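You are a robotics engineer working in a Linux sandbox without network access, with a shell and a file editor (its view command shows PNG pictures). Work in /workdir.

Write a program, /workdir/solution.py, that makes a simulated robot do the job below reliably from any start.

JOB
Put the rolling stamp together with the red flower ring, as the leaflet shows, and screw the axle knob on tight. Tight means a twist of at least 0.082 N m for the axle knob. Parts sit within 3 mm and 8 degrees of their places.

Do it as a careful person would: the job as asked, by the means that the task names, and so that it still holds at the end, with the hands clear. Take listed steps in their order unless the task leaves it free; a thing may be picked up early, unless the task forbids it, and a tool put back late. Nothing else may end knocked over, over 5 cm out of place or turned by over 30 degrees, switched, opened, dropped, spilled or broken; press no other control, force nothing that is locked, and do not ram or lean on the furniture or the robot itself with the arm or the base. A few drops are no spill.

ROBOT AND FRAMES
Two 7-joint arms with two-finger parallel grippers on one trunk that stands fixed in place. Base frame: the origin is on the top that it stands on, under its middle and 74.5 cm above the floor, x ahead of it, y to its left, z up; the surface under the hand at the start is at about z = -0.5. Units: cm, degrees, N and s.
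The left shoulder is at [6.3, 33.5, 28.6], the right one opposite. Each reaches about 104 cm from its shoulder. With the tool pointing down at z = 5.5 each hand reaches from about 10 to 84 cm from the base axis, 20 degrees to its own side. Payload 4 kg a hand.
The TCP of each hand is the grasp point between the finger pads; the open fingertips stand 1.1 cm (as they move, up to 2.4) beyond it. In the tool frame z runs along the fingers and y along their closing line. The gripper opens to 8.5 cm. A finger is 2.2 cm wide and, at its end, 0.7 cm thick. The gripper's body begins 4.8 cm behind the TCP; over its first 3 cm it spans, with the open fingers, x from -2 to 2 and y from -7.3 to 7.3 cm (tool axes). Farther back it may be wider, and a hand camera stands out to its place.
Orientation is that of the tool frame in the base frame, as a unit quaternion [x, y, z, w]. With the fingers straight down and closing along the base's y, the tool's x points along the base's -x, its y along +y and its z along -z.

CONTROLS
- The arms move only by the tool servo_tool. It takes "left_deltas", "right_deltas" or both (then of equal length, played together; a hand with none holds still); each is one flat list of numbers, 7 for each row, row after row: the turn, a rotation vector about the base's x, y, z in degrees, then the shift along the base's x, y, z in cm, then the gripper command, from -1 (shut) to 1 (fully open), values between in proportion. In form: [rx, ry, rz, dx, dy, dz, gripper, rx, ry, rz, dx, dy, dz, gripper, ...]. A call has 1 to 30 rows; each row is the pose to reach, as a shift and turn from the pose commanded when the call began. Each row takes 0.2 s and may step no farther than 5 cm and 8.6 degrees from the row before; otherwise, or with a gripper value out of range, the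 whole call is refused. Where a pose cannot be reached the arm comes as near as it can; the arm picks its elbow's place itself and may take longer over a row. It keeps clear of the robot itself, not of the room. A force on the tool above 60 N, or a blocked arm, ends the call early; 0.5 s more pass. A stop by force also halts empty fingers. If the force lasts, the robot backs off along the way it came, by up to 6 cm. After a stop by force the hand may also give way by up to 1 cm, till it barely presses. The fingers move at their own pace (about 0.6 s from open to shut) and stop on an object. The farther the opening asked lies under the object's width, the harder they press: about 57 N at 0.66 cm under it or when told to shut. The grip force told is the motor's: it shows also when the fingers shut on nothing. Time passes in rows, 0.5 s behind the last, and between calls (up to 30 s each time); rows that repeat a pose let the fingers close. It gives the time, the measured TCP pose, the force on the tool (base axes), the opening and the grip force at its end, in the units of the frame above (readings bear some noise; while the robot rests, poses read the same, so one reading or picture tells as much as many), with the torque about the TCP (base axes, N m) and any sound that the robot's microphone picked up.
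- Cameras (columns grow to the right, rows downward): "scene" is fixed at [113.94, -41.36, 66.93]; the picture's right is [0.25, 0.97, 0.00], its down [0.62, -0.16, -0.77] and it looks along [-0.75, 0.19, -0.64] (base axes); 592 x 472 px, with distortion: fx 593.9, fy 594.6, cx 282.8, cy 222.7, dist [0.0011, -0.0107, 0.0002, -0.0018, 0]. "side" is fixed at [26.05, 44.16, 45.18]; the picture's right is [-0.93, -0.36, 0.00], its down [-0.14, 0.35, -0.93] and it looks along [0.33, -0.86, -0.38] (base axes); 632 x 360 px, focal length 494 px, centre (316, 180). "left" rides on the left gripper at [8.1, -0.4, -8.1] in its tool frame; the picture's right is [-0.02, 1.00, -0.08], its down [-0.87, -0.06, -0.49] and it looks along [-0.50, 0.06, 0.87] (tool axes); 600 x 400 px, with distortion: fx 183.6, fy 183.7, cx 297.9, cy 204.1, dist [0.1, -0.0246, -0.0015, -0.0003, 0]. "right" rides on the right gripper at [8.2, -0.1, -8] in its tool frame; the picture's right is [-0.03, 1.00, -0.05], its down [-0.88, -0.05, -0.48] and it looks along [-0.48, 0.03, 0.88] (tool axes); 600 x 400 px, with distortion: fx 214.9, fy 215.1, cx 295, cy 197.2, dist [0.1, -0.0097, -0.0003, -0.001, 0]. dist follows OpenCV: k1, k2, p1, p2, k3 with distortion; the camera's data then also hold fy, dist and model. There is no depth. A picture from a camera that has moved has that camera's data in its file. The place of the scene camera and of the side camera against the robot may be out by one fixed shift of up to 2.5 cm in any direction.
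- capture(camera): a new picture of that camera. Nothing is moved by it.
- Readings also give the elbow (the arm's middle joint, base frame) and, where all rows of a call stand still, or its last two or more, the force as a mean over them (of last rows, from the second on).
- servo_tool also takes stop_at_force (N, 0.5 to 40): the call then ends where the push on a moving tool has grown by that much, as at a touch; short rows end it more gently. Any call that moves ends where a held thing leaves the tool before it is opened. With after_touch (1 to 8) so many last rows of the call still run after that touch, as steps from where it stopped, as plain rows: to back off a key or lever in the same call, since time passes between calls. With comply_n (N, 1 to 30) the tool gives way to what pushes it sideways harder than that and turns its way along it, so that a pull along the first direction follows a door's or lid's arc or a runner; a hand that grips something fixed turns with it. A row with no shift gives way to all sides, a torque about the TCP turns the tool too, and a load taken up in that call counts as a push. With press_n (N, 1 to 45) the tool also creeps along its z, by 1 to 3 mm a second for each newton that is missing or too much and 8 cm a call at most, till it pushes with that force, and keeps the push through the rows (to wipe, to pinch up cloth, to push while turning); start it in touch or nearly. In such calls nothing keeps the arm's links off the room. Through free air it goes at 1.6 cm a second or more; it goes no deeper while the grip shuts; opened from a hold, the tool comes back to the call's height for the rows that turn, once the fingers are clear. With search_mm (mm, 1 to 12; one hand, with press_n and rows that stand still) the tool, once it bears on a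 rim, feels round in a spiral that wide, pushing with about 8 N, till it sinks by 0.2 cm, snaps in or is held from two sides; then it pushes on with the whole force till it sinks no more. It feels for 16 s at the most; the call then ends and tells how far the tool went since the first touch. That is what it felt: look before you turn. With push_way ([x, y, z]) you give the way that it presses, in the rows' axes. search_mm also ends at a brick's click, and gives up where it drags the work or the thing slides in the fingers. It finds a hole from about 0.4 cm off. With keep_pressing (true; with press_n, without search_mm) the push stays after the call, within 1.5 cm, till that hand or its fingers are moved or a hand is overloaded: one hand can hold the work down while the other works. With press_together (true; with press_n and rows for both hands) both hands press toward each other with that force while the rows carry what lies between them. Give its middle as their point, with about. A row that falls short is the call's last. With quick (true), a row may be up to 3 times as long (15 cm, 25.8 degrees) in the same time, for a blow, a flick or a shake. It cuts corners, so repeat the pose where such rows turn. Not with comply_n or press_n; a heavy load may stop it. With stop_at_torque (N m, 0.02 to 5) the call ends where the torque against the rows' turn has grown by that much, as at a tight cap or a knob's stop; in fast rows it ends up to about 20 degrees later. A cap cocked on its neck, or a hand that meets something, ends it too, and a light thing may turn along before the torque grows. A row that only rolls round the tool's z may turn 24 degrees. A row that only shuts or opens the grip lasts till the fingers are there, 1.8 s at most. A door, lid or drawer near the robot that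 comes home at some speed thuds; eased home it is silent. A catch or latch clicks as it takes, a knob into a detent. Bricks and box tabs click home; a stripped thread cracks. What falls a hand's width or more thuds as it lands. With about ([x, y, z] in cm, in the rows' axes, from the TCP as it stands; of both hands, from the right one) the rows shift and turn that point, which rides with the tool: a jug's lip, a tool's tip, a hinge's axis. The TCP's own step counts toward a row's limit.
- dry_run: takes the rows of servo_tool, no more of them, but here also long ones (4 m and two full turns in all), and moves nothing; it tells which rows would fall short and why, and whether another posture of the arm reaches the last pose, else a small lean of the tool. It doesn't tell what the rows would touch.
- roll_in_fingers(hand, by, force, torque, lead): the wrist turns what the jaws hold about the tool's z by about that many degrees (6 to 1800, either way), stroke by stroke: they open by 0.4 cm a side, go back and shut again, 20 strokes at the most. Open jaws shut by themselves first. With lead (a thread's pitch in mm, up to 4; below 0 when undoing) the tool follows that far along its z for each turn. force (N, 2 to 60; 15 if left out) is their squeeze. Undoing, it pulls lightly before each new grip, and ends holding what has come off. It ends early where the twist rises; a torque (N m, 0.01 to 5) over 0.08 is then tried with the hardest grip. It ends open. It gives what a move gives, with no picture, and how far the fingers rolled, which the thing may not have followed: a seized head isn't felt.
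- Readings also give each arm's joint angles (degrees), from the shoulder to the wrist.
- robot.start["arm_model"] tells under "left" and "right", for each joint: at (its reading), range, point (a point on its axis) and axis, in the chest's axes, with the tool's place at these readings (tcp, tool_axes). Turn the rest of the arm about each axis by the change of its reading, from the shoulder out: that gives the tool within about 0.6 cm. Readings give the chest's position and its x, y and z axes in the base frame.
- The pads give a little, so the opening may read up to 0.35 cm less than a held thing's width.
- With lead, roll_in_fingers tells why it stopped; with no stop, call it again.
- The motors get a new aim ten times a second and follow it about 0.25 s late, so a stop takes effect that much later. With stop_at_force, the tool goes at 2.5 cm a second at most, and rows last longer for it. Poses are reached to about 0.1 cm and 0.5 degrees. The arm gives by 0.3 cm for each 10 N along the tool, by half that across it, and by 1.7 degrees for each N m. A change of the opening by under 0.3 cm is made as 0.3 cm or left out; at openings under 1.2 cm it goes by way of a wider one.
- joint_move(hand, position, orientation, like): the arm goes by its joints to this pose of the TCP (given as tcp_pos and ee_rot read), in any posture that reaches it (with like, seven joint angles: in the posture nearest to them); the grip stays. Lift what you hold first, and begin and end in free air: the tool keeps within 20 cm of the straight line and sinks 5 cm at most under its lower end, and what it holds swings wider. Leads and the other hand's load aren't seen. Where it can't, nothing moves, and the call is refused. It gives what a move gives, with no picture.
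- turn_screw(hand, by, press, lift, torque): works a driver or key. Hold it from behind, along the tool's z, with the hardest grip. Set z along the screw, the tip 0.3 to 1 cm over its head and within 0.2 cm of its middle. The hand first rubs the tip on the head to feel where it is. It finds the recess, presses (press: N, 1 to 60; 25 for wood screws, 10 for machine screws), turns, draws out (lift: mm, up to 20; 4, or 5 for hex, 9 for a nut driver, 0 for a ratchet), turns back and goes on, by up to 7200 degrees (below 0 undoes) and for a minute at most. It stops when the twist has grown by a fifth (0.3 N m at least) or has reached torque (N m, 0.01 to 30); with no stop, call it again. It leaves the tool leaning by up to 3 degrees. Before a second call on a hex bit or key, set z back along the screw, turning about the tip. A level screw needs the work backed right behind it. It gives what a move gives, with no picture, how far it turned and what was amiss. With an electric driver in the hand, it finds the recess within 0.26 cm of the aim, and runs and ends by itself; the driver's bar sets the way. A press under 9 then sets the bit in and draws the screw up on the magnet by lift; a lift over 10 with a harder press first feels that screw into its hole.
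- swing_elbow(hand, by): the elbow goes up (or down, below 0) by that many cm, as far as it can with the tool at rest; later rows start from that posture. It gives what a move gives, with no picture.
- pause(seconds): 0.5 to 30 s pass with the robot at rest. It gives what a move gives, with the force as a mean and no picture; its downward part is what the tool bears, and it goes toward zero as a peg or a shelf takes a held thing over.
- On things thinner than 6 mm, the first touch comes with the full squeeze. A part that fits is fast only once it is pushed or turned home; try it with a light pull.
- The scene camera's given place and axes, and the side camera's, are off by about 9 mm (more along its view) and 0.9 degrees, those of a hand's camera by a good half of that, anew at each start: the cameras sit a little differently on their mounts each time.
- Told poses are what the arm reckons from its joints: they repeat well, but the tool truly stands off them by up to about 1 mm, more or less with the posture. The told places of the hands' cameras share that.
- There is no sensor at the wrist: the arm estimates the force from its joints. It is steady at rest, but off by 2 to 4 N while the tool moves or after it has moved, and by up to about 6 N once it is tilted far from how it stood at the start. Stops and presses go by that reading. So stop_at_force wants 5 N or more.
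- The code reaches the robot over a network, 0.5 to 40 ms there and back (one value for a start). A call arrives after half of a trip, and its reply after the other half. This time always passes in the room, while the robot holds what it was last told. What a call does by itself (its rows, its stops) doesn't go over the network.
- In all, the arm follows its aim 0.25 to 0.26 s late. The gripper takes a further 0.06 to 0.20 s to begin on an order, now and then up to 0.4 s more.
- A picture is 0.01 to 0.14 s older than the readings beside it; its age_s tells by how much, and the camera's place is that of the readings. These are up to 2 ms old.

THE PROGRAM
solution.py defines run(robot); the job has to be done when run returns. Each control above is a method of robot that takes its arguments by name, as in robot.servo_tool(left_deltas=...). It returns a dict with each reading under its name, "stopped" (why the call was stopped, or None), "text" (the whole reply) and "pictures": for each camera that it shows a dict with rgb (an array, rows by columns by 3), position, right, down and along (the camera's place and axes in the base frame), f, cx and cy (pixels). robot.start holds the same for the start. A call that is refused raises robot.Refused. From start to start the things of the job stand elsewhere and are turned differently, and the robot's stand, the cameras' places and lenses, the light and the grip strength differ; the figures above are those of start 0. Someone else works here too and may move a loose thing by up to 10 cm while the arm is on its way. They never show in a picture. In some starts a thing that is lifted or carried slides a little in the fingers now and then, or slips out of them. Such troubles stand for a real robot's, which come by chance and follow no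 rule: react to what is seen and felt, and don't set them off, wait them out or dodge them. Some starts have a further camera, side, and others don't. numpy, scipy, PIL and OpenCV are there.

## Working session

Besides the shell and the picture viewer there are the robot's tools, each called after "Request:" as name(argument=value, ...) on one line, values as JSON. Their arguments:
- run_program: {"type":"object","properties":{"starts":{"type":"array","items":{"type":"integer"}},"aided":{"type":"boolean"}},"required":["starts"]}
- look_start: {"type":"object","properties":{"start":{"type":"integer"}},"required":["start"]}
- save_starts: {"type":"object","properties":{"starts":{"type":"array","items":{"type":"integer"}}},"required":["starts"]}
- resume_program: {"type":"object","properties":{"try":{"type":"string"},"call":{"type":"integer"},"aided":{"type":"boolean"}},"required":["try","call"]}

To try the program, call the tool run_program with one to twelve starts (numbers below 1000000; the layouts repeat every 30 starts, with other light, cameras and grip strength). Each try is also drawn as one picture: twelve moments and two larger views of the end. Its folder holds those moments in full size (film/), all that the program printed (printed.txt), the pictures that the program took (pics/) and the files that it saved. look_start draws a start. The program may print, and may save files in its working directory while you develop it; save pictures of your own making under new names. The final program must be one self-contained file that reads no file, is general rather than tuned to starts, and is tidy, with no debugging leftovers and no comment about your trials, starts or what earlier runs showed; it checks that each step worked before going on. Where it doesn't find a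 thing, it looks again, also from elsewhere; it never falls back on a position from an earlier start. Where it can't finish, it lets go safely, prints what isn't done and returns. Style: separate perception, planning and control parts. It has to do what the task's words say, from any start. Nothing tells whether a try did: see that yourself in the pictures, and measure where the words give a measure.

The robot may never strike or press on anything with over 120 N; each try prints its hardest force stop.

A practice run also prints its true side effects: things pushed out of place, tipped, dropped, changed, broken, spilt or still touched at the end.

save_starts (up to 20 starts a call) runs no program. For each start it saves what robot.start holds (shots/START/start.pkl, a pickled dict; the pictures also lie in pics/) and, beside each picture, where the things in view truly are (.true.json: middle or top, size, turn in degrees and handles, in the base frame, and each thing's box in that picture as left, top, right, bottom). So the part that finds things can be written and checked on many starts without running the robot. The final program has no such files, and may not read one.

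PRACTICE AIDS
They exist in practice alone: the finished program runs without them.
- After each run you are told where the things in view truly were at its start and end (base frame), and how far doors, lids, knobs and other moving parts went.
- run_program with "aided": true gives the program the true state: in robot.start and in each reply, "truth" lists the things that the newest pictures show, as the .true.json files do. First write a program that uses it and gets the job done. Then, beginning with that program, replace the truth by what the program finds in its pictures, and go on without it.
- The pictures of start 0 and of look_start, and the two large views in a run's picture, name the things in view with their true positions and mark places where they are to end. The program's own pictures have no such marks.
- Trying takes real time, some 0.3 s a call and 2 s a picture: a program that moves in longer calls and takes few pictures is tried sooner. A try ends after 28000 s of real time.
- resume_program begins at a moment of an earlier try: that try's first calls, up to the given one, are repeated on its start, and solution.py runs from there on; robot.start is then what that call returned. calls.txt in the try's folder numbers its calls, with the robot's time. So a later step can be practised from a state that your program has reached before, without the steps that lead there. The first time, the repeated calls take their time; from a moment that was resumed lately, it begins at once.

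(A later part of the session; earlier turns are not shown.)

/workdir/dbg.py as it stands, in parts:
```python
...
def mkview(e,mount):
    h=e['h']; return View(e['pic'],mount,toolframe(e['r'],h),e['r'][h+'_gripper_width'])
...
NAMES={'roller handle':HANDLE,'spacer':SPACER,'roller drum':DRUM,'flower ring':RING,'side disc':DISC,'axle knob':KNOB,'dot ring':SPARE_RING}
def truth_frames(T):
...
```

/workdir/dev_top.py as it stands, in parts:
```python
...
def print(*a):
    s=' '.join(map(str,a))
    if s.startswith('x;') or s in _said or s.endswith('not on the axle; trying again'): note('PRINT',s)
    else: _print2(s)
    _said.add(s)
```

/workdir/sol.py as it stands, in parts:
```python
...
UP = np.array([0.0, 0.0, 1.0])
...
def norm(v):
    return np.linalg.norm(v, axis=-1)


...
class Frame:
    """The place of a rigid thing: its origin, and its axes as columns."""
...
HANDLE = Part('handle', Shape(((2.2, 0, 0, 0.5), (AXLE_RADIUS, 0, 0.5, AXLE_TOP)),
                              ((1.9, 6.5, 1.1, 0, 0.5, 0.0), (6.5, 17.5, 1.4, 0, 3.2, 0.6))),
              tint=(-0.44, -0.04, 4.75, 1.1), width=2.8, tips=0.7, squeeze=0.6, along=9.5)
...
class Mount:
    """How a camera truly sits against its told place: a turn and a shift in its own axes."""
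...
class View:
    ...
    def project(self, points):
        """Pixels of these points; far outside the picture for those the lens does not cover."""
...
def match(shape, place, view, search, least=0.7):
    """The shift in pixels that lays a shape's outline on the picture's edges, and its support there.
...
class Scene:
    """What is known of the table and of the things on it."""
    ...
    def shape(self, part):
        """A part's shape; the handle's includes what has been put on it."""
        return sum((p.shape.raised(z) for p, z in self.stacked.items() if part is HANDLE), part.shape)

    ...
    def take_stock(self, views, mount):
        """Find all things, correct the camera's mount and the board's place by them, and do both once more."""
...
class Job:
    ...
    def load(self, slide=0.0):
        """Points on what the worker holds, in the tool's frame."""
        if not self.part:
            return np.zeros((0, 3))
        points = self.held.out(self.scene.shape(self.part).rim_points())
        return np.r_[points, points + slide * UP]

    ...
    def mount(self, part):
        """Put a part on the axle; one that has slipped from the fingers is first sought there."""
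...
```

```bash
cd /workdir && cat src/h_job.py && cat dbg.py && cat dev_log.py && head -80 runs/056_start241/trace.txt
```

```text
# ======================================================================================
# Control: the job
# ======================================================================================

SURVEY = (  # where along the board to look, and the swing and tilt of the hand for it
    (22, -50, 20), (22, 50, -10), (8, 70, 0), (8, 0, 30), (-8, 0, -20), (-8, -70, 0), (-22, -40, -10), (-22, 50, 20))
TAP_OFFSETS = [np.zeros(3)] * 2 + [*circle(0.06, 6), *circle(0.12, 10), *circle(0.19, 14), *circle(0.27, 18)]
SEAT_TOLERANCE = 0.3
HEIGHT_DOUBT = 0.2  # of heights that have been seen but not yet felt
SLIDE = 2.0     # how far a part may have slid down and still be in the fingers
TIGHT = 0.2     # well over the twist asked for, as the arm feels it only roughly
TRY_TURN = 30   # the twist rises and falls as the fingers slide round a tight knob: this far it peaks once


class Job:
    """The worker finds, fetches and mounts the parts; the helper holds the handle for the knob."""

    def __init__(self, robot):
        self.robot = robot
        self.worker, self.helper = Arm(robot, 'left'), Arm(robot, 'right')
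        self.scene = None
        self.overviews = []
        self.leaflet_doubt = 5.0
        self.height_error = 0.0         # how much higher than seen the first part is felt
        self.part = self.held = None    # what the worker holds, and its place in the tool's frame
        self.held_mark = None           # where its outline lay in the picture when it was taken
        self.holding_handle = False

    def attempt(self, step, *arguments, tries=8):
        for remaining in reversed(range(tries)):
            try:
                return step(*arguments)
            except Trouble as trouble:
                self.let_go()
                if not remaining:
                    raise
                print(f'{trouble}; trying again')

    @property
    def floor(self):
        return self.scene.board.at[2]

    # ---- moving and looking ------------------------------------------------------------

    def still_things(self, *left_out):
        trunk = [(0, 0, 8, 100)] + [(*arm.limb.shoulder[:2], 4.6, 20) for arm in (self.worker, self.helper)]
        scene = self.scene
        return Obstacles(self.floor, np.array(trunk + scene.posts(*left_out)), scene.leaflet, self.leaflet_doubt)

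    def obstacles(self, arm, *left_out):
        other = self.helper if arm is self.worker else self.worker
        return self.still_things(*left_out).beside(other.limb, other.pose, other.opening)

    def load(self, slide=0.0):
        """Points on what the worker holds, in the tool's frame."""
        if not self.part:
            return np.zeros((0, 3))
        points = self.held.out(self.scene.shape(self.part).rim_points())
        return np.r_[points, points + slide * UP]

    def way_to(self, arm, goal, lowest=9.5, slide=0.0):
        return route(arm.limb, arm.pose, goal, self.obstacles(arm), arm.opening, self.load(slide), lowest)

    def travel(self, arm, goal, lowest=9.5, slide=0.0):
        arm.unwind()
        arm.lift_elbow()
        poses = self.way_to(arm, goal, lowest, slide)
        if poses is None:
            raise Trouble(f'the {arm.side} hand has no clear way')
        if not arm.follow(poses, settle=2):
            raise Trouble(f"the {arm.side} hand did not arrive ({arm.reading['stopped']})")

    def look_from(self, pose):
        """The worker's view from a pose; it checks what is held and what has been moved."""
        self.travel(self.worker, pose, self.held.at[2] + 4 if self.part else 9.5)
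        view = self.worker.look()
        if self.part:
            self.check_hold(view)
            view.hide(view.tool.out(self.load()))
        self.scene.track(view)
        return view

    def look_round(self, sights, spot):
        """Views of points, each with a wish for the hand's swing and tilt."""
        worker, views = self.worker, []
        for point, *wish in sights:
            pose = plan_look(worker.limb, point, spot, wish, self.obstacles(worker), worker.opening)
            if pose and self.way_to(worker, pose):
                views.append(self.look_from(pose))
        return views

    # ---- finding the things ------------------------------------------------------------

    def draw_in(self, arm, board):
        """Lift a hand and bring it away from where a wall may be, before it turns."""
        limb, high = arm.limb, arm.pose.at_height(HIGH)
        azimuth = plan_overview(limb, limb.rest.heading, board).heading
        limb.rest = limb.raised(azimuth, REST_DISTANCE)
        arm.go(high, settle=0)
        arm.go(replace(high, at=limb.raised(azimuth, limb.distance(high.at)).at))

    def find_table(self):
        """Find the board and the leaflet roughly; the arm nearer to the board becomes the worker."""
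        arms = self.worker, self.helper
        fixed, views = View(self.robot.start['pictures']['scene']), []
        guess, _ = find_board([fixed])
        for arm in arms:
            self.draw_in(arm, guess)
        for swing in (0, 20, -20):
            for arm in arms:
                arm.reset_posture(plan_overview(arm.limb, arm.limb.rest.heading + swing, guess))
                views.append(arm.look())
            board, score = find_board([fixed, *views])
            if score > 0.28:
                align(fixed, guess, board)
                self.scene, self.overviews = Scene(board, find_leaflet(board, [fixed, *views])), views
                self.worker, self.helper = sorted(arms, key=lambda arm: arm.limb.distance(board.at))
                self.helper.limb.rest = plan_rest(self.helper.limb, self.scene)
                self.helper.go(self.helper.limb.rest)
                return
        raise Trouble('the board with the parts was not found')

    def survey(self):
        """Find all things, the board's height and how the worker's camera sits."""
        scene = self.scene
        views = self.look_round([(scene.board.out((x, 0, 0)), *wish) for x, *wish in SURVEY], (2, 0, 16))
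        if len(views) < 3:
            raise Trouble('the board cannot be looked at from enough sides')
        scene.take_stock(views, self.worker.mount)
        scene.leaflet, self.leaflet_doubt = find_leaflet(scene.board, self.overviews + views), 1.5

    def find_again(self, part):
        """Look for a part round where it was last, then over the whole board, then on top of other things."""
        scene = self.scene
        last = Frame.level((*scene.places.get(part, self.worker.pose).at[:2], self.floor))
        near = self.look_round([(last.at, -70, 0), (last.at, 0, 30), (last.at, 70, 0)], (4, 0, 16))
        if scene.refind([part], Plan(last, (18, 18), 0.15), near):
            return
        spots = scene.board.out([(x, y, 0) for x in (24, 0, -24) for y in (-9, 9)])
        wide = self.look_round([(spot, 0, 20) for spot in spots], (4, 0, 16))
        loose = [thing for thing in LOOSE_THINGS if thing not in scene.stacked]
        if not (part in scene.refind(loose, Plan(scene.board, BOARD_HALF + 20, 0.15), wide)
                or part is not HANDLE and scene.refind([part], Plan(last.shifted(3 * UP), (18, 18), 0.15), near)):
            raise Trouble(f'the {part.name} was not found')

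    # ---- taking and putting down -------------------------------------------------------

    def choose_grip(self, part):
        """The best grip on a part to which the worker has a clear way, and the opening of the jaws before it."""
        worker, place, obstacles = self.worker, self.scene.places[part], self.obstacles(self.worker)
        for grip in grips(worker.limb, part, place, self.scene, self.obstacles(worker, part)):
            stops = worker.pose, *looks_before(grip, part, place, self.floor)
            opening = opening_for(part, place, grip)
            if all(route(worker.limb, *leg, obstacles, opening) for leg in zip(stops, stops[1:])):
                return grip, opening
        self.find_again(part)
        raise Trouble(f'the {part.name} is out of reach')

    def locate(self, part):
        """Look at a part till the hand is over it and it is where it was expected; returns the grip."""
        scene, worker = self.scene, self.worker
        for _ in range(5):
            expected = scene.places[part]
            grip, worker.opening = self.choose_grip(part)
            views = [self.look_from(pose) for pose in looks_before(grip, part, expected, self.floor)]
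            if scene.places[part] is not expected:
                continue
            place = scene.measure(part, views)
            if place is None:
                self.find_again(part)
                continue
            scene.places[part] = place
            ends = (0, 0, 0), (part.along, 0, 0)
            if (norm(place.out(ends) - expected.out(ends)).max() < 0.8
                    and angle_between(place.axes[:, 2], expected.axes[:, 2]) < 7):
                heading = grip.heading + (wrap(place.yaw - expected.yaw) if part is HANDLE else 0)
                return gripping(part, place, heading, grip.tilt, scene)[0]
        raise Trouble(f'the {part.name} is not where it is seen')

    def take(self, part):
        worker, scene = self.worker, self.scene
        grip = self.locate(part)
        if not (worker.go(grip.shifted(1.5 * UP), step=1.5, settle=0)
                and worker.go(grip, step=0.4, settle=2, stop_at_force=8)):
            raise Trouble(f'the fingers met something beside the {part.name}')
        worker.close_on(part)
        self.part, self.held = part, worker.tool.inverse() @ squared_up(part, scene.places.pop(part), grip)
        if part is not HANDLE:
            self.held = self.held.shifted((0, -self.held.at[1], 0))
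            self.held_mark = self.held_outline(worker.look(), 0.3)

    def held_outline(self, view, search):
        """How many pixels the held part, as the fingers squash it, lies off its place in the picture."""
        squash = np.diag([1, min(1, (self.worker.width + 0.1) / self.part.width), 1])
        place = view.tool @ Frame(self.held.at, squash @ self.held.axes)
        return match(self.part.shape, place, view, search, least=0.3)[0]

    def check_hold(self, view):
        if not self.worker.holds:
            raise Trouble(f'the {self.part.name} is no longer in the fingers')
        if self.part is not HANDLE and norm(self.held_outline(view, 1.0) - self.held_mark) > 4.0:
            raise Trouble(f'the {self.part.name} has slid in the fingers')

    def put_down(self, poses):
        """Stand what the worker holds on the board, at the first of these poses that it has a clear way to."""
        worker, part = self.worker, self.part
        for pose in poses:
            approach = pose.shifted((SLIDE + 1) * UP), pose.at[2] - self.floor + 4, SLIDE
            if self.way_to(worker, *approach):
                break
        else:
            raise Trouble(f'there is no fit place for the {part.name}')
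        self.travel(worker, *approach)
        if not worker.go(pose, step=0.3, stop_at_force=6):
            worker.go(pose, step=0.3, stop_at_force=6)      # the force is too rough to trust one stop
        place = worker.tool @ self.held
        self.scene.places[part] = Frame.level((*place.at[:2], self.scene.ground(place.at)), place.yaw)
        self.release()

    def release(self):
        """Open and lift the worker's hand."""
        worker = self.worker
        width = max(worker.width, self.part.width if self.part else 0)
        worker.set_jaws(max(worker.opening, min(width + 1.1, WIDE_OPEN)))
        self.part = self.held = None
        worker.rise(self.floor + 12)

    def lay_down(self):
        self.put_down(plan_lay_down(self.worker.limb, self.part, self.held, self.scene, self.obstacles(self.worker)))

    def take_upright(self, part):
        """Take a part so that its axis lies along the fingers, standing it elsewhere first if need be."""
        for _ in range(3):
            self.take(part)
            if angle_between(self.held.axes[:, 2], -UP) < 3 and self.worker.pose.tilt == 0:
                return
            self.lay_down()
        raise Trouble(f'the {part.name} cannot be taken from straight above')

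    def let_go(self):
        """Empty both hands without harm, after a step went wrong."""
        worker = self.worker
        if self.part and worker.holds:
            try:
                worker.rise(min(worker.pose.at[2] + SLIDE + 1, self.floor + 14))
                return self.lay_down()
            except Trouble:
                worker.go(worker.pose.at_height(self.floor), step=0.4, stop_at_force=6)
        if self.scene:
            self.release()
        if self.holding_handle:
            self.travel(worker, worker.limb.rest)
            self.free_handle()

    # ---- the handle --------------------------------------------------------------------

    def station(self, *left_out):
        """The plan for working on the handle, which is first moved if both arms can't reach it."""
        scene, limbs = self.scene, (self.worker.limb, self.helper.limb)
        for _ in range(3):
            if HANDLE not in scene.places:
                self.find_again(HANDLE)
            station = plan_station(*limbs, scene.places[HANDLE], scene, self.still_things(HANDLE, *left_out))
            if station:
                return station
            self.take(HANDLE)
            self.put_down(plan_relocation(*limbs, self.worker.pose, self.held, scene, self.still_things()))
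        raise Trouble('there is no place where both hands reach the handle')

    def look_down_axle(self, station):
        """The handle's place, as exactly as the camera gives it from straight above, and that view."""
        view = self.look_from(over_axle(station.handle, station.heading))
        handle = self.scene.measure_axle(view)
        if handle is None:
            self.find_again(HANDLE)
            raise Trouble('the handle is not where it was')
        self.scene.places[HANDLE] = handle
        ends = (0, 0, 0), (HANDLE_END.along, 0, 0)
        if norm(handle.out(ends) - station.handle.out(ends)).max() > 1.5:
            raise Trouble('the handle has been moved')
        return handle, view

    def hold_handle(self, station):
        self.worker.opening = KNOB.width + 1.0
        helper, (handle, _) = self.helper, self.look_down_axle(station)
        heading = station.hold.heading + wrap(handle.yaw - station.handle.yaw)
        hold, _ = gripping(HANDLE_END, handle, heading, station.hold.tilt, self.scene)
        helper.opening, self.holding_handle = HOLD_OPENING, True
        self.travel(helper, backed_off(station.hold))
        if not helper.go(hold, step=1.0, stop_at_force=9):
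            raise Trouble('the fingers met something beside the handle')
        helper.close_on(HANDLE_END)

    def free_handle(self):
        helper = self.helper
        if helper.pose.at[2] < self.floor + 8:
            helper.set_jaws(HOLD_OPENING)
            helper.go(backed_off(helper.pose), step=1.5)
        self.travel(helper, helper.limb.rest)
< truncated lines 302-414 >
...m, try_from - TRY_TURN, 0.5):
                return
            while not self.turn_knob(*station.stroke, 0.3) and stacked[KNOB] > KNOB.seat:
                pass
            self.worker.rise(self.floor + 12)
        raise Trouble('the axle knob does not come tight')

    def tighten_knob(self):
        station = self.station()
        self.hold_handle(station)
        self.screw_home(station)
        self.worker.rise(self.floor + 12)
        self.travel(self.worker, over_axle(station.handle, station.heading))
        self.free_handle()
        if not self.sits(KNOB):
            raise Trouble('the axle knob sticks before it is home')
        print('The stamp is put together and its axle knob is tight.')


def run(robot):
    job = Job(robot)
    steps = [('finding the board', job.find_table), ('finding the parts', job.survey),
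             *((f'putting on the {part.name}', job.mount, part) for part in ASSEMBLY_ORDER),
             ('screwing the axle knob tight', job.tighten_knob)]
    try:
        while steps:
            job.attempt(*steps[0][1:])
            steps.pop(0)
    except Trouble as trouble:
        print(f'{trouble}. Not done: {", ".join(step[0] for step in steps)}.')
    if job.scene:
        with contextlib.suppress(Trouble):
            job.travel(job.worker, job.worker.limb.rest)
import numpy as np, cv2, pickle
from sol import *
from mont import mont
def toolframe(r,h): return Frame(np.array(r[h+'_tcp_pos'],float),Rotation.from_quat(r[h+'_ee_rot']).as_matrix())
def mkview(e,mount):
    h=e['h']; return View(e['pic'],mount,toolframe(e['r'],h),e['r'][h+'_gripper_width'])
def draw(view,shape,place,half=55,k=4,mask=True):
    c=view.project(place.out(shape.height/2*UP)); 
    M=np.float32([[k,0,k*(half-c[0])],[0,k,k*(half-c[1])]])
    im=cv2.warpAffine(np.clip(view.rgb,0,255).astype(np.uint8)[...,::-1].copy(),M,(int(2*half*k),)*2,flags=cv2.INTER_CUBIC)
    im=(255*(im/255.)**0.7).astype(np.uint8)
    if mask:
        m=cv2.warpAffine(view.clear,M,(int(2*half*k),)*2); cs,_=cv2.findContours(m,cv2.RETR_LIST,cv2.CHAIN_APPROX_NONE); cv2.drawContours(im,cs,-1,(255,200,0),1)
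    p,n=Outline.of(shape,place,view).seen(place,view)
    for q in (p-c+half)*k: cv2.circle(im,(int(q[0]*4),int(q[1]*4)),4,(0,255,0),-1,cv2.LINE_AA,2)
    return im
NAMES={'roller handle':HANDLE,'spacer':SPACER,'roller drum':DRUM,'flower ring':RING,'side disc':DISC,'axle knob':KNOB,'dot ring':SPARE_RING}
def truth_frames(T):
    out={}
    for n,t in T.items():
        at=vec(*t['centre'][:2],t['foot_top_z'][0])
        if n=='roller handle': at=at-7.65*way(t['yaw'])
        if n=='project board': at[2]=t['foot_top_z'][1]
        if 'leaflet' in n: at=at-9.65*way(t['yaw']+90)
        out[n]=Frame.level(at,t['yaw'])
    return out
def resid(shape,pl,v):
    o=Outline.of(shape,pl,v); p,n=o.seen(pl,v); f,w=find_edges(v,p,n,2.0); r=((f-p)*n).sum(1)
    return least_squares(lambda q:w*(n@q[:2]+q[2]-r),[0,0,0],loss='cauchy',f_scale=0.3).x
import glob
def logs(pat='01[345]_*'):
    for f in sorted(glob.glob(f'/workdir/runs/{pat}/log.pkl')):
        L=pickle.load(open(f,'rb'))
        if any(e['tag']=='survey' for e in L): yield f.split('/')[-2],L
import pickle, time, traceback, os
_run=run
NAMES={'roller handle':HANDLE,'spacer':SPACER,'roller drum':DRUM,'flower ring':RING,'side disc':DISC,'axle knob':KNOB,'dot ring':SPARE_RING}
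LOG=[]; TR={}; JOB=[None]; TXT=[]
def note(*a): TXT.append(' '.join(str(x) for x in a))
class Spy:
    def __init__(s,robot): s.r=robot; s.start=robot.start; s.Refused=robot.Refused; s.n=0; s.last=robot.start
    def __getattr__(s,name):
        def call(**kw):
            r=getattr(s.r,name)(**kw); s.n+=1
            for t in r.get('truth',[]) or []: TR[t['name']]=t
            if name=='capture':
                j=JOB[0]; h=kw['camera']; a=j.worker if j.worker.side==h else j.helper
                LOG.append(dict(n=s.n,pic=r['pictures'][h],h=h,r={k:v for k,v in a.reading.items() if k not in('pictures','truth')},truth={t['name']:t for t in r.get('truth',[]) or []},
                    mount=a.mount.error.copy(),part=j.part and j.part.name,held=j.held and (j.held.at,j.held.axes),stack=[f.name for f in traceback.extract_stack()[:-1] if f.name not in('call','g','look','attempt','run','<module>')][-4:],
                    places=j.scene and {p.name:(f.at,f.axes) for p,f in j.scene.places.items()},stacked=j.scene and {p.name:z for p,z in j.scene.stacked.items()},board=j.scene and (j.scene.board.at,j.scene.board.axes),leaflet=j.scene and (j.scene.leaflet.at,j.scene.leaflet.axes)))
                note(s.n,'pic',LOG[-1]['stack'])
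            elif name=='pause': s.last=r
            else:
                s.last=r; h='left' if 'left_deltas' in kw or kw.get('hand')=='left' else 'right'
                extra=[l for l in r['text'].split('\n') if not l.startswith(('clock','left_','right_','chest','left joints','right joints'))]
                note(s.n,h[0],'t',r['clock'],[f.name for f in traceback.extract_stack()[:-1] if f.name not in('call','_call','_tap','_tap2','g','go','follow','attempt','run','<module>')][-2:],r[h+'_tcp_pos'],'F',r[h+'_force'],'T',r[h+'_torque'][2],'el',r[h+'_elbow'][2],'w',r[h+'_gripper_width'],r[h+'_gripper_force'],(r['stopped'] or '')[:70],[l for l in extra if any(w in l for w in('sound','hear','thud','crack','microph'))] or '')
            return r
        return call
_init=Job.__init__
def init(self,robot): JOB[0]=self; _init(self,robot)
Job.__init__=init
_print=print
def print(*a): note('PRINT',*a); _print(*a)
def wrap_method(cls,name,after):
    f=getattr(cls,name)
    def g(self,*a,**k):
        r=f(self,*a,**k); after(self,r,*a); return r
    setattr(cls,name,g)
def true_at(part):
    for n,p in NAMES.items():
        if p is part and n in TR:
            t=TR[n]; at=vec(*t['centre'][:2],t['foot_top_z'][0])
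            return at-(7.65*way(t['yaw']) if part is HANDLE else 0)
def _m(self,r,part,views):
    t=true_at(part); note('   measure',part.name,None if r is None else (r.at.round(2),round(r.tilt),None if t is None else (r.at-t).round(2)))
wrap_method(Scene,'measure',_m)
_match=match
def _ch(self,r,view):
    if self.part is not HANDLE:
        s,b=self.held_outline(view,1.0),None; note('   hold',self.part.name,self.held.at.round(3),'px',(s-self.held_mark).round(2),b and round(b,2),'true',true_held(self,view))
_check=Job.check_hold
def _ch2(self,view): _ch(self,None,view); _check(self,view)
Job.check_hold=_ch2
def run(robot):
    t=time.time(); s=Spy(robot)
    try: _run(s)
    except Exception: note(traceback.format_exc()); _print(traceback.format_exc().splitlines()[-1])
    finally:
        _print('calls',s.n,'pics',len(LOG),'clock',s.last['clock'],'real %.0f'%(time.time()-t))
        [pickle.dump(LOG[k:k+40],open('log%02d.pkl'%(k//40),'wb')) for k in range(0,len(LOG),40)]; open('trace.txt','w').write('\n'.join(TXT)+'\n')

def _tap(self,pose,step=3.0,settle=1,**k):
    r=_go(self,pose,step,settle,**k); j=JOB[0]
    if step==0.12:
        h=j.scene.places[HANDLE]; d=self.tool.out(j.held.at)-h.at; note('   TAP',j.part.name,'ok' if r and self.tool.at[2]<pose.at[2]+0.2 else 'BLOCKED',(turn(-pose.heading*UP)@d*(1,-1,1)).round(3),self._read('force'))
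    return r
_go=Arm.go; Arm.go=_tap

def true_held(j,view):
    for n,p in NAMES.items():
        if p is j.part and n in LOG[-1]['truth']:
            t=LOG[-1]['truth'][n]; return (view.tool.into(vec(*t['centre']))-j.held.out(p.shape.height/2*UP)).round(2),t['tilt']
def _tk(self,r,part):
    if part is not HANDLE: note('   taken',part.name,self.held_mark.round(2),'true',true_held(self,self.worker))
wrap_method(Job,'take',_tk)

def _ma(self,r,view):
    t=true_at(HANDLE); note('   axle',None if r is None else (r.at.round(2),round(r.yaw,1),None if t is None else (r.at-t).round(2)))
wrap_method(Scene,'measure_axle',_ma)
def _tn(self,r,*a): note('   TURN twist %d height %.2f'%(r,self.scene.stacked[KNOB]))
wrap_method(Job,'turn_knob',_tn)
def _st(self,r,part,*a): note('   SITS',part.name,r)
wrap_method(Job,'sits',_st)
def _tap2(self,pose,step=3.0,settle=1,**k):
    r=_tap(self,pose,step,settle,**k)
    if step==0.3 and k.get('stop_at_force',0)>=8: note('   PRESS gap %.2f'%(self.tool.at[2]-pose.at[2]-0.7),k)
    return r
Arm.go=_tap2
1 l t 3.1 ['find_table', 'draw_in'] [45.79, 3.52, 34.06] F [-1.2, 1.0, 0.6] T 0.12 el 66.39 w 8.51 0.1  
2 l t 4.1 ['find_table', 'draw_in'] [45.79, 3.49, 34.01] F [-1.1, 0.7, 0.6] T 0.11 el 66.39 w 8.51 0.1  
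3 r t 5.0 ['find_table', 'draw_in'] [42.87, -40.59, 34.04] F [0.2, -0.1, 0.5] T -0.21 el 67.21 w 8.51 0.0  
4 r t 5.9 ['find_table', 'draw_in'] [42.85, -40.58, 33.97] F [-0.6, 1.0, 1.2] T -0.19 el 67.2 w 8.51 0.1  
5 l t 13.6 ['find_table', 'reset_posture'] [46.2, 3.2, 34.06] F [-0.7, 0.9, -0.6] T 0.11 el 70.2 w 8.51 0.1  
6 l t 14.5 ['find_table', 'reset_posture'] [46.18, 3.19, 34.02] F [-0.9, 1.1, -0.5] T 0.13 el 70.1 w 8.51 0.1  
7 pic ['_run_module_as_main', '_run_code', 'find_table']
8 r t 22.4 ['find_table', 'reset_posture'] [55.0, -43.17, 34.05] F [-2.3, 1.4, 0.4] T -0.26 el 70.09 w 8.51 0.1  
9 r t 23.4 ['find_table', 'reset_posture'] [54.99, -43.17, 34.03] F [-2.4, 1.4, 0.4] T -0.28 el 70.09 w 8.51 0.1  
10 pic ['_run_module_as_main', '_run_code', 'find_table']
11 l t 39.9 ['_run_code', 'find_table'] [39.95, 35.02, 33.95] F [-0.3, 2.3, -0.9] T 0.04 el 70.51 w 8.51 0.0  
12 r t 43.4 ['look_from', 'travel'] [35.13, -6.96, 14.41] F [-0.8, 1.3, -0.2] T -0.21 el 68.07 w 8.51 0.1  
13 pic ['_run_code', 'survey', 'look_round', 'look_from']
14 r t 47.0 ['look_from', 'travel'] [42.56, -7.54, 16.08] F [-3.1, 2.7, -0.6] T 0.05 el 58.9 w 8.51 0.1  
15 pic ['_run_code', 'survey', 'look_round', 'look_from']
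16 r t 48.7 ['travel', 'lift_elbow'] [42.47, -7.53, 16.08] F [0.3, 1.7, 0.4] T 0.02 el 62.61 w 8.51 0.0  
17 r t 50.6 ['look_from', 'travel'] [54.42, -17.81, 16.0] F [0.3, 1.2, 0.4] T -0.03 el 60.89 w 8.51 0.0  
18 pic ['_run_code', 'survey', 'look_round', 'look_from']
19 r t 54.0 ['look_from', 'travel'] [45.03, -19.06, 12.85] F [-0.9, 0.7, -0.9] T -0.13 el 68.5 w 8.51 0.2  
20 pic ['_run_code', 'survey', 'look_round', 'look_from']
21 r t 57.3 ['look_from', 'travel'] [68.55, -24.14, 16.11] F [-1.2, 1.4, 0.7] T 0.08 el 48.39 w 8.51 0.3  
22 pic ['_run_code', 'survey', 'look_round', 'look_from']
23 r t 60.5 ['look_from', 'travel'] [67.01, -22.33, 16.04] F [1.6, 1.4, 0.3] T 0.05 el 55.7 w 8.51 0.0  
24 pic ['_run_code', 'survey', 'look_round', 'look_from']
25 r t 62.4 ['look_from', 'travel'] [76.24, -28.39, 15.39] F [-1.9, 3.3, 0.3] T -0.04 el 50.3 w 8.51 0.1  
26 pic ['_run_code', 'survey', 'look_round', 'look_from']
27 r t 66.0 ['look_from', 'travel'] [74.57, -36.95, 14.32] F [-1.5, 1.6, 0.7] T -0.16 el 53.99 w 8.51 0.1  
28 pic ['_run_code', 'survey', 'look_round', 'look_from']
29 r t 99.4 ['look_from', 'travel'] [49.6, -17.41, 15.92] F [0.0, 0.0, 0.9] T -0.07 el 65.11 w 4.39 0.0  
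30 pic ['station', 'take', 'locate', 'look_from']
31 r t 101.2 ['look_from', 'travel'] [56.3, -22.23, 10.77] F [0.0, 0.4, 0.7] T -0.04 el 60.89 w 4.39 0.0  
32 pic ['station', 'take', 'locate', 'look_from']
   measure handle None
33 r t 103.2 ['look_from', 'travel'] [46.19, -13.45, 16.32] F [0.6, 1.0, 0.5] T -0.11 el 65.7 w 4.39 0.0  
34 pic ['locate', 'find_again', 'look_round', 'look_from']
35 r t 105.8 ['look_from', 'travel'] [37.23, -14.83, 12.16] F [-1.5, 1.2, 1.2] T -0.22 el 66.39 w 4.39 0.1  
36 pic ['locate', 'find_again', 'look_round', 'look_from']
37 r t 110.4 ['look_from', 'travel'] [48.99, -20.62, 16.27] F [-0.8, -0.1, 0.2] T -0.09 el 61.41 w 4.39 0.3  
38 pic ['locate', 'find_again', 'look_round', 'look_from']
39 r t 112.3 ['travel', 'lift_elbow'] [49.0, -20.63, 16.27] F [-0.1, 0.2, 1.4] T -0.01 el 64.1 w 4.39 0.1  
40 r t 116.9 ['look_from', 'travel'] [49.66, -17.25, 16.53] F [-1.0, 1.0, 0.5] T -0.08 el 65.31 w 4.39 0.1  
41 pic ['station', 'take', 'locate', 'look_from']
42 r t 118.7 ['look_from', 'travel'] [56.38, -22.0, 11.39] F [-0.2, 1.2, 0.5] T 0.01 el 61.31 w 4.39 0.0  
43 pic ['station', 'take', 'locate', 'look_from']
   measure handle None
44 r t 120.7 ['look_from', 'travel'] [46.17, -13.29, 16.35] F [0.5, 3.2, 0.2] T 0.0 el 65.9 w 4.39 0.1  
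45 pic ['locate', 'find_again', 'look_round', 'look_from']
46 r t 123.4 ['look_from', 'travel'] [37.25, -14.79, 12.17] F [-1.6, 2.0, 0.4] T -0.08 el 67.1 w 4.39 0.0  
47 pic ['locate', 'find_again', 'look_round', 'look_from']
48 r t 128.0 ['look_from', 'travel'] [49.02, -20.5, 16.28] F [-0.6, 0.9, 0.2] T -0.09 el 58.6 w 4.39 0.5  
49 pic ['locate', 'find_again', 'look_round', 'look_from']
50 r t 130.4 ['travel', 'lift_elbow'] [49.03, -20.52, 16.29] F [0.0, 1.7, -0.8] T -0.08 el 64.39 w 4.39 0.1  
51 r t 133.2 ['look_from', 'travel'] [37.77, -6.08, 13.99] F [-0.2, 0.2, 0.0] T -0.14 el 68.62 w 4.39 0.0  
52 pic ['locate', 'find_again', 'look_round', 'look_from']
53 r t 135.2 ['look_from', 'travel'] [29.54, -18.87, 15.37] F [-0.2, 2.9, 1.2] T -0.13 el 70.6 w 4.39 0.0  
54 pic ['locate', 'find_again', 'look_round', 'look_from']
55 r t 137.8 ['look_from', 'travel'] [56.48, -15.81, 14.02] F [-2.0, 2.2, -0.9] T -0.29 el 65.3 w 4.39 0.1  
56 pic ['locate', 'find_again', 'look_round', 'look_from']
57 r t 140.0 ['look_from', 'travel'] [46.47, -29.03, 14.0] F [-0.1, 2.4, -0.5] T -0.42 el 68.92 w 4.39 0.0  
58 pic ['locate', 'find_again', 'look_round', 'look_from']
59 r t 142.8 ['look_from', 'travel'] [76.38, -26.36, 13.97] F [-2.6, 2.2, 1.9] T -0.27 el 56.4 w 4.39 0.1  
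60 pic ['locate', 'find_again', 'look_round', 'look_from']
61 r t 145.0 ['look_from', 'travel'] [66.85, -39.75, 13.98] F [-2.2, 1.5, 1.7] T -0.1 el 62.0 w 4.39 0.0  
62 pic ['locate', 'find_again', 'look_round', 'look_from']
63 r t 155.2 ['look_from', 'travel'] [49.72, -17.31, 15.96] F [-0.3, 0.8, -1.1] T -0.04 el 64.91 w 4.39 0.0  
64 pic ['station', 'take', 'locate', 'look_from']
65 r t 157.0 ['look_from', 'travel'] [56.73, -21.67, 10.8] F [0.4, 1.7, 1.0] T -0.13 el 60.62 w 4.39 0.1  
66 pic ['station', 'take', 'locate', 'look_from']
   measure handle None
67 r t 159.0 ['look_from', 'travel'] [46.24, -13.37, 16.35] F [-0.5, 0.8, 0.3] T -0.09 el 65.59 w 4.39 0.0  
68 pic ['locate', 'find_again', 'look_round', 'look_from']
69 r t 161.6 ['look_from', 'travel'] [37.33, -14.83, 12.2] F [-0.7, 1.8, 0.3] T -0.31 el 66.31 w 4.39 0.0  
70 pic ['locate', 'find_again', 'look_round', 'look_from']
71 r t 166.2 ['look_from', 'travel'] [49.06, -20.55, 16.34] F [-1.4, 1.6, -0.2] T -0.08 el 61.7 w 4.39 0.0  
72 pic ['locate', 'find_again', 'look_round', 'look_from']
73 r t 168.1 ['travel', 'lift_elbow'] [49.06, -20.55, 16.34] F [-1.1, 1.7, -0.7] T -0.1 el 64.31 w 4.39 0.1  
74 r t 170.9 ['look_from', 'travel'] [37.72, -6.08, 13.98] F [1.4, 1.0, 1.0] T -0.14 el 68.61 w 4.39 0.1  
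75 pic ['locate', 'find_again', 'look_round', 'look_from']
76 r t 172.9 ['look_from', 'travel'] [29.51, -18.84, 15.4] F [-1.3, 1.5, 0.8] T -0.23 el 70.6 w 4.39 0.1  
77 pic ['locate', 'find_again', 'look_round', 'look_from']
```

```bash
cd /workdir && cat src/a_head.py src/b_things.py && cat rep.sh && cat ed.py
```

```text
"""Put the rolling stamp together with the red flower ring and screw its axle knob tight.

Units are cm, degrees, N and N m, in the robot's base frame unless said otherwise.
The parts of this file: things (what is known of them), perception, planning, control, the job.
"""
import contextlib
import copy
import itertools
from dataclasses import dataclass, field, replace

import cv2
import numpy as np
from scipy.ndimage import map_coordinates
from scipy.optimize import least_squares
from scipy.spatial.transform import Rotation

UP = np.array([0.0, 0.0, 1.0])


class Trouble(Exception):
    """A step did not work out."""


def vec(*values):
    return np.array(values, float)


def norm(v):
    return np.linalg.norm(v, axis=-1)


def way(angle):
    """The level unit vector at this angle from the x axis."""
    return vec(np.cos(np.radians(angle)), np.sin(np.radians(angle)), 0)


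def bearing(v):
    return np.degrees(np.arctan2(v[1], v[0]))


def wrap(angle):
    return (angle + 180) % 360 - 180


def circle(radius, count=48):
    angles = np.linspace(0, 2 * np.pi, count, endpoint=False)
    return radius * np.stack([np.cos(angles), np.sin(angles), 0 * angles], -1)


def turn(rotation_vector):
    return cv2.Rodrigues(np.radians(np.asarray(rotation_vector, float)))[0]


def turn_vector(matrix):
    return Rotation.from_matrix(matrix).as_rotvec(degrees=True)


def angle_between(a, b):
    return np.degrees(np.arccos(np.clip(a @ b / norm(a) / norm(b), -1, 1)))


@dataclass(frozen=True)
class Frame:
    """The place of a rigid thing: its origin, and its axes as columns."""
    at: np.ndarray
    axes: np.ndarray = field(default_factory=lambda: np.eye(3))

    @staticmethod
    def level(at, yaw=0.0):
        return Frame(np.array(at, float), turn(yaw * UP))

    @property
    def yaw(self):
        return bearing(self.axes[:, 0])

    @property
    def tilt(self):
        return angle_between(self.axes[:, 2], UP)

    def out(self, points):
        return np.asarray(points) @ self.axes.T + self.at

    def into(self, points):
        return (np.asarray(points) - self.at) @ self.axes

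    def shifted(self, by):
        return Frame(self.at + by, self.axes)

    def inverse(self):
        return Frame(-self.at @ self.axes, self.axes.T)

    def __matmul__(self, other):
        return Frame(self.out(other.at), self.axes @ other.axes)


# ======================================================================================
# Things
# ======================================================================================

@dataclass(frozen=True)
class Shape:
    """A body in its own frame (z up from the middle of its foot).

    tubes: (outer radius, bore radius, bottom, top), round about z.
    bars: (x from, x to, half width, bottom, top, corner radius), along x.
    sheets: (half length, half width) of a flat top at z = 0.
    """
    tubes: tuple = ()
    bars: tuple = ()
    sheets: tuple = ()

    @property
    def radius(self):
        return max(tube[0] for tube in self.tubes)

    @property
    def height(self):
        return max((tube[3] for tube in self.tubes), default=0.0)

    def raised(self, by):
        return Shape(tuple((r, bore, z0 + by, z1 + by) for r, bore, z0, z1 in self.tubes))

    def __add__(self, other):
        return Shape(self.tubes + other.tubes, self.bars + other.bars)

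    def rim_points(self):
        """Points round the outside of its tubes and bars."""
        return np.vstack([circle(r, 12) + z * UP for r, _, *heights in self.tubes for z in heights]
                         + [list(itertools.product(np.linspace(x0, x1, 7), (-half, half), (z0, z1)))
                            for x0, x1, half, z0, z1, _ in self.bars])


@dataclass(frozen=True)
class Part:
    name: str
    shape: Shape
    tint: tuple             # of its top: log red and log blue over green, log brightness, their spread
    seat: float = 0.0       # height of its foot above the handle's when it is in place
    width: float = 0.0      # where the fingers take it
    tips: float = 0.0       # height of the fingertips above its foot
    squeeze: float = 0.0    # how far under its width the jaws are set
    give: float = 0.0       # how much farther they may have to go, if it is soft
    along: float = 0.0      # how far from its axis, along x, it is taken

    @property
    def opening(self):
        """Of the jaws that come down round it."""
        return self.width + 1.6


AXLE_RADIUS, AXLE_TOP, THREAD_PITCH = 0.4, 6.65, 0.125
AXLE_FACE = Shape(((0.32, 0, AXLE_TOP - 0.05, AXLE_TOP),))
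HANDLE = Part('handle', Shape(((2.2, 0, 0, 0.5), (AXLE_RADIUS, 0, 0.5, AXLE_TOP)),
                              ((1.9, 6.5, 1.1, 0, 0.5, 0.0), (6.5, 17.5, 1.4, 0, 3.2, 0.6))),
              tint=(-0.44, -0.04, 4.75, 1.1), width=2.8, tips=0.7, squeeze=0.6, along=9.5)
SPACER = Part('spacer', Shape(((1.06, 0.46, 0, 1.0),)),
              tint=(0.17, -0.56, 4.9, 1.4), seat=0.5, width=2.12, tips=0.27, squeeze=0.45)
DRUM = Part('drum', Shape(((2.43, 0, 0, 0.4), (2.1, 0.43, 0.4, 3.1))),
            tint=(0.17, -0.29, 5.1, 0.95), seat=1.5, width=4.2, tips=1.4, squeeze=0.45)
RING = Part('flower ring', Shape(((2.65, 2.15, 0, 2.6),)),
            tint=(0.63, -0.15, 4.75, 1.25), seat=1.9, width=5.3, tips=0.6, squeeze=0.95, give=2.25)
DISC = Part('side disc', Shape(((2.44, 0, 0, 0.3), (1.1, 0.43, 0.3, 1.2))),
            tint=(0.02, -0.06, 5.45, 0.9), seat=4.6, width=2.2, tips=0.5, squeeze=0.45)
KNOB = Part('axle knob', Shape(((1.4, 0.4, 0, 1.3),)),
            tint=(0.02, -0.04, 4.4, 0.95), seat=5.85, width=2.8, tips=0.3, squeeze=0.45)
SPARE_RING = Part('dot ring', RING.shape, tint=(0.0, -0.03, 5.0, 0.9))
ASSEMBLY_ORDER = (SPACER, DRUM, RING, DISC, KNOB)
LOOSE_THINGS = (HANDLE, SPARE_RING, *ASSEMBLY_ORDER)
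TINT_SPREAD = vec(0.22, 0.33, 0.58)

BOARD_HALF, BOARD_THICKNESS = vec(27.5, 13.0), 0.7
BOARD = Shape(sheets=(tuple(BOARD_HALF),))
LEAFLET_HALF_WIDTH, LEAFLET_LENGTH, LEAFLET_LEAN, LEAFLET_DEPTH = 21.0, 30.0, 28.0, 19.3
LEAFLET_PRINT = (   # dark spots on its face: cm to the right of its middle, and up from its foot
    (-19.3, 25.8), (-9.4, 25.8), (0.6, 25.8), (10.6, 25.8), (-19.3, 12.6), (-9.4, 12.6), (-1.7, 12.7),
    (18.4, 26.0), (-15, 19.2), (-13, 19.6), (-11.5, 19.9), (-5, 20.8), (5, 20.3), (14, 21), (16, 21),
    (-16.5, 2.0), (-13.5, 2.0), (-5.1, 7.7), (1.8, 6.8), (5, 7.3), (7, 7.6), (8.7, 7.9), (11.7, 6.6),
    (15, 6.6), (17, 6.6), (18.8, 6.6))


def posts(shape, place):
    """A thing as upright posts (x, y, radius, top)."""
    if place.tilt > 30:
        return [(*place.out(shape.height / 2 * UP)[:2], shape.radius + 0.6, place.at[2] + shape.radius + 0.5)]
    result = [(*place.at[:2], r, place.at[2] + top + r * np.sin(np.radians(place.tilt)))
              for r, _, _, top in shape.tubes]
    for x0, x1, half, _, top, _ in shape.bars:
        result += [(*place.out((x, 0, 0))[:2], half, place.at[2] + top)
                   for x in np.linspace(x0 + 1, x1 - 1, int(x1 - x0))]
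    return result


def fingertip_reach(opening):
    """How far the fingertips stand beyond the TCP; they swing on links of 5.7 cm."""
    return np.sqrt(5.7 ** 2 - ((opening - 1.3) / 2) ** 2) - 3.27
# usage: rep.sh 028
for d in runs/$1_start*; do f=$d/trace.txt; echo "== $(basename $d) turns: $(grep TURN $f | awk '{printf "%s/%s\n", $3,$5}' | tail -4 | tr '\n' ' ') n=$(grep -c TURN $f) blocked $(grep -v knob $f | grep -c BLOCKED) gaps $(grep PRESS $f | awk '{printf "%s ",$3}') minelbow $(grep -o ' el [0-9.]*' $f | awk '{print $2}' | sort -n | head -1) lifts $(grep -c lift_elbow $f) $(grep -ciE 'thud|crack' $f)"; done
def sub(path, old, new, count=1):
    s=open(path).read()
    assert old in s, (path, old)
    open(path,'w').write(s.replace(old,new,count))
def between(path, a, b, new):
    s=open(path).read(); i=s.index(a); j=s.index(b,i+1) if b else len(s)
    open(path,'w').write(s[:i]+new+s[j:])
A,B,C,D,P,G,H=['/workdir/src/'+n+'.py' for n in 'a_head b_things c_vision d_search e_planning g_control h_job'.split()]
L='/workdir/dev_log.py'
```

```bash
cd /workdir && export OMP_NUM_THREADS=1 && cat > t50.py <<'E'
# true mount from truth; marks of calibrate
from show import *
import sol
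run=sys.argv[1]
L=load(run); S=[e for e in L if 'survey' in e['stack']][:8]
T={}
for e in S: T.update(e['truth'])
F=truth_frames(T)
for n in F: print(n,F[n].at.round(2),round(F[n].yaw,1),T[n]['tilt'])
print('cam',{k:S[0]['pic'][k] for k in S[0]['pic'] if k not in('rgb',)})
m=Mount(); V=[mkview(e,m) for e in S]
for search in (2.5,1.0,0.5,0.3):
    marks=[]
    for n,p in NAMES.items():
        if T[n]['tilt']>3: continue
        for i,v in enumerate(V):
            sh,b=match(p.shape,F[n],v,search)
            if (b or 0)>0.45:
                mid=F[n].out((4,0,1.5) if p is HANDLE else p.shape.height*.75*UP); marks.append((v,mid,v.project(mid)+sh,n,i,b))
    def mis(x):
        m.error=x; return np.r_[np.ravel([v.project(mid)-px for v,mid,px,*_ in marks])/0.5,x/3]
    x=least_squares(mis,m.error.copy(),loss='soft_l1').x; x=least_squares(mis,x,loss='cauchy').x
    r=mis(x)[:-6].reshape(-1,2)*0.5
    print(search,len(marks),x.round(2),'median res',np.median(norm(r)).round(2),'90%',np.percentile(norm(r),90).round(2))
# calibrate trace
_c=sol.calibrate
def cal(mount,places,views,search):
    out=_c(mount,places,views,search)
    print('cal',search,mount.error.round(2),{p.name[:3]:(out[p].at-F[n].at).round(2).tolist() for n,p in NAMES.items()})
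    return out
sol.calibrate=cal
m=Mount(); V=[mkview(e,m) for e in S]
sc=Scene(Frame(*S[0]['board']),Frame(*S[0]['leaflet'])); print('board0',sc.board.at); sc.take_stock(V,m); print(sc.board.at)
E
python t50.py 056_start241
```

```text
roller handle [ 48.73 -16.61   0.6 ] -35.0 0
spacer [69.5 -9.8 -0.2] 68.0 24
roller drum [ 88.3 -22.8   0.6] 16.0 0
flower ring [56.  -6.7  0.6] -5.0 0
side disc [40.8 -5.6  0.6] 160.0 0
axle knob [51.1  0.6  0.6] -49.0 0
project board [ 60.5 -20.5   0.6] 148.0 0
rolling stamp leaflet [ 50.87 -35.93  -0.1 ] 149.0 0
dot ring [ 71.2 -35.4   0.6] 148.0 0
cam {'position': array([39.35, -8.06, 24.  ]), 'right': array([-0.0842, -0.9956, -0.0411]), 'down': array([-0.9961,  0.0828,  0.0326]), 'along': array([-0.0291,  0.0437, -0.9986]), 'f': 221.3, 'cx': 304.8, 'cy': 201.7, 'fy': 221.4, 'dist': array([ 0.0847, -0.024 , -0.0007,  0.0005,  0.    ]), 'model': 'radial', 'age_s': 0.032}
2.5 25 [ 0.45  0.06 -0.9   0.36  0.3   0.94] median res 1.55 90% 3.83
1.0 24 [ 0.52 -0.05 -0.84  0.37  0.38  1.02] median res 0.97 90% 2.41
0.5 24 [ 0.52 -0.05 -0.83  0.36  0.38  1.02] median res 1.07 90% 2.27
0.3 24 [ 0.52 -0.04 -0.84  0.36  0.38  1.02] median res 1.05 90% 2.26
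board0 [ 61. -20.   0.]
cal 1.8 [ 0.17 -0.2  -0.99  0.46  0.17  1.29] {'han': [-0.27, 0.17, -0.43], 'spa': [-0.13, -0.01, 0.19], 'dru': [-0.01, 0.06, -0.53], 'flo': [-0.23, 0.08, -0.36], 'sid': [-0.03, -0.02, -0.19], 'axl': [-0.07, -0.03, -0.19], 'dot': [-0.08, -0.13, -1.14]}
cal 0.5 [ 0.3  -0.1  -0.98  0.38  0.22  1.24] {'han': [-0.14, 0.01, -0.23], 'spa': [-0.05, 0.07, 0.06], 'dru': [-0.11, -0.0, -0.15], 'flo': [-0.1, 0.0, -0.21], 'sid': [-0.14, 0.03, -0.22], 'axl': [-0.08, 0.05, -0.23], 'dot': [0.01, -0.02, -0.44]}
cal 0.8 [ 0.29 -0.11 -1.    0.39  0.22  1.32] {'han': [-0.11, -0.02, -0.31], 'spa': [-0.08, 0.07, -0.05], 'dru': [-0.1, 0.03, -0.22], 'flo': [-0.11, -0.03, -0.25], 'sid': [-0.13, 0.01, -0.26], 'axl': [-0.1, 0.01, -0.26], 'dot': [-0.01, -0.01, -0.27]}
cal 0.4 [ 0.28 -0.11 -1.01  0.39  0.22  1.33] {'han': [-0.13, -0.03, -0.31], 'spa': [-0.02, 0.07, -0.11], 'dru': [-0.1, 0.03, -0.22], 'flo': [-0.11, -0.04, -0.26], 'sid': [-0.13, 0.01, -0.23], 'axl': [-0.1, 0.01, -0.27], 'dot': [-0.01, -0.01, -0.29]}
[ 60.45492044 -20.45620203   0.32819081]
```

```bash
cd /workdir && export OMP_NUM_THREADS=1 && cat > t51.py <<'E'
from show import *
for run in sys.argv[1:]:
    L=load(run); S=[e for e in L if 'survey' in e['stack']][:8]
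    T={}
    for e in S: T.update(e['truth'])
    F=truth_frames(T)
    m=Mount(); V=[mkview(e,m) for e in S]
    f0,c0,d0=V[0].focal.copy(),V[0].centre.copy(),np.array(V[0].distortion)
    for free in (0,1):
      x=np.r_[m.error,0,0,0,0,0]
      for search in (2.5,1.0,0.5,0.3):
        marks=[]
        for n,p in NAMES.items():
            if n not in T or T[n]['tilt']>3: continue
            for i,v in enumerate(V):
                sh,b=match(p.shape,F[n],v,search)
                if (b or 0)>0.45:
                    mid=F[n].out((4,0,1.5) if p is HANDLE else p.shape.height*.75*UP); marks.append((v,mid,v.project(mid)+sh,n,i,b))
        def mis(x):
            m.error=x[:6]
            for v in V: v.focal=f0*(1+free*x[6]/100); v.centre=c0+free*x[7:9]; v.distortion=d0+free*np.r_[x[9:11]/100,0,0,0]
            return np.r_[np.ravel([v.project(mid)-px for v,mid,px,*_ in marks])/0.5,x/3]
        x=least_squares(mis,x,loss='soft_l1').x; x=least_squares(mis,x,loss='cauchy').x
        r=mis(x)[:-len(x)].reshape(-1,2)*0.5
      print(run,len(marks),x.round(2),'median res',np.median(norm(r)).round(2),'90%',np.percentile(norm(r),90).round(2))
      if '241' in run:
          for (v,mid,px,n,i,b),rr in sorted(zip(marks,r),key=lambda a:a[0][4]): print('   ',i,n,px.round(),rr.round(1),round(b,2))
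E
python t51.py 056_start241 $(ls runs | grep ^052 | head -6)
```

```text
056_start241 24 [ 0.52 -0.04 -0.84  0.36  0.38  1.02  0.    0.    0.    0.    0.  ] median res 1.05 90% 2.26
    0 roller handle [428.  38.] [-1.4 -1.9] 0.75
    0 side disc [285. 181.] [ 0.2 -1.5] 0.85
    0 axle knob [211.  74.] [-0.1 -1.1] 0.86
    1 roller handle [404. 254.] [1.3 0.1] 0.67
    1 flower ring [482. 143.] [ 0.4 -0. ] 0.91
    1 side disc [289. 142.] [1.5 0.8] 0.81
    1 axle knob [426.  36.] [-0.1  1.9] 0.73
    2 roller handle [281. 193.] [1.7 1. ] 0.66
    2 flower ring [356.  54.] [1.  0.9] 0.86
    3 roller handle [332. 194.] [-0.  -2.8] 0.62
    3 flower ring [235.  97.] [-0.4 -1.6] 0.89
    3 side disc [143. 238.] [ 1.2 -2.1] 0.73
    3 axle knob [146. 112.] [ 0.3 -1.6] 0.86
    4 roller handle [242. 269.] [-0.1  0.1] 0.73
    4 flower ring [137. 226.] [-0.   0.2] 0.9
    4 axle knob [ 88. 238.] [0.1 0.7] 0.76
    4 dot ring [448. 168.] [-1.   0.3] 0.79
    5 roller drum [72. 53.] [-0.1  0.3] 0.69
    5 flower ring [326. 336.] [-0.3 -0. ] 0.87
    5 axle knob [329. 376.] [-0.   0.1] 0.8
    6 roller drum [174. 147.] [-0.3 -0.9] 0.72
    6 dot ring [399. 212.] [-0.3 -0.7] 0.77
    7 roller drum [329.  11.] [ 0.2 -0.2] 0.78
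    7 dot ring [263. 248.] [-0. -1.] 0.79
056_start241 24 [ 0.8   0.07 -0.85  0.37  0.41  1.39 -1.71  0.57 -0.8   0.02 -0.15] median res 1.05 90% 2.08
    0 roller handle [428.  38.] [-1.8 -1.5] 0.73
    0 side disc [285. 181.] [ 0.2 -1.6] 0.85
    0 axle knob [211.  75.] [-0.  -1.2] 0.86
    1 roller handle [404. 254.] [1.2 0. ] 0.66
    1 flower ring [482. 143.] [ 0.6 -0.2] 0.91
    1 side disc [289. 142.] [1.5 0.8] 0.81
    1 axle knob [426.  36.] [0.  1.1] 0.69
    2 roller handle [281. 193.] [1.8 1. ] 0.64
    2 flower ring [356.  54.] [0.9 0.2] 0.87
    3 roller handle [332. 194.] [-0.  -2.9] 0.61
    3 flower ring [235.  97.] [-0.4 -1.7] 0.89
    3 side disc [143. 238.] [ 0.1 -2.1] 0.73
    3 axle knob [146. 112.] [ 0.3 -1.6] 0.86
    4 roller handle [242. 269.] [-0.1  0.1] 0.73
    4 flower ring [137. 226.] [-0.   0.2] 0.89
    4 axle knob [ 88. 238.] [0.3 0.5] 0.74
    4 dot ring [448. 168.] [-1.   0.3] 0.8
    5 roller drum [72. 53.] [-0.2  0.2] 0.7
    5 flower ring [326. 336.] [-0.3  0. ] 0.86
    5 axle knob [329. 376.] [-0.   0.1] 0.79
    6 roller drum [173. 147.] [-0.5 -1.1] 0.7
    6 dot ring [399. 212.] [-0.3 -0.7] 0.78
    7 roller drum [329.  11.] [0.1 0.1] 0.78
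    7 dot ring [263. 248.] [-0.2 -0.9] 0.81
052_start202 36 [-0.06 -0.13 -0.31 -0.35 -0.18 -0.28  0.    0.    0.    0.    0.  ] median res 0.38 90% 1.01
052_start202 36 [ 0.01 -0.14 -0.35 -0.22 -0.19 -0.21 -0.15  1.13 -0.44 -0.38  0.18] median res 0.35 90% 0.89
052_start303 37 [ 0.03 -0.56  0.07  0.4  -0.2   0.06  0.    0.    0.    0.    0.  ] median res 0.61 90% 1.83
052_start303 37 [-0.   -0.51  0.12  0.34 -0.23 -0.06  0.43 -0.33 -0.11  0.49 -0.29] median res 0.67 90% 1.75
052_start313 37 [-0.11  0.02  0.27  0.28 -0.35 -0.74  0.    0.    0.    0.    0.  ] median res 0.45 90% 0.93
052_start313 37 [-0.15  0.02  0.29  0.23 -0.43 -0.9   0.82 -0.53 -0.69  0.14 -0.31] median res 0.35 90% 0.97
052_start323 36 [-0.15  0.13  0.3  -0.13 -0.25  0.07  0.    0.    0.    0.    0.  ] median res 0.54 90% 1.18
052_start323 36 [ 0.    0.11  0.3  -0.17 -0.36  0.35 -0.89 -0.52 -1.59 -0.6   0.23] median res 0.4 90% 0.96
052_start334 34 [ 0.02  0.37  0.    0.55 -0.13 -0.32  0.    0.    0.    0.    0.  ] median res 0.43 90% 1.02
052_start334 34 [-0.02  0.36 -0.    0.62 -0.11 -0.28 -0.17  0.58  0.44 -0.26  0.15] median res 0.45 90% 0.96
052_start384 33 [-0.05 -0.15  0.15 -0.19  0.39  1.29  0.    0.    0.    0.    0.  ] median res 0.36 90% 0.91
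052_start384 33 [ 0.01 -0.17  0.16 -0.19  0.41  1.36  0.02 -0.09 -0.02 -0.81  0.3 ] median res 0.32 90% 0.85
```

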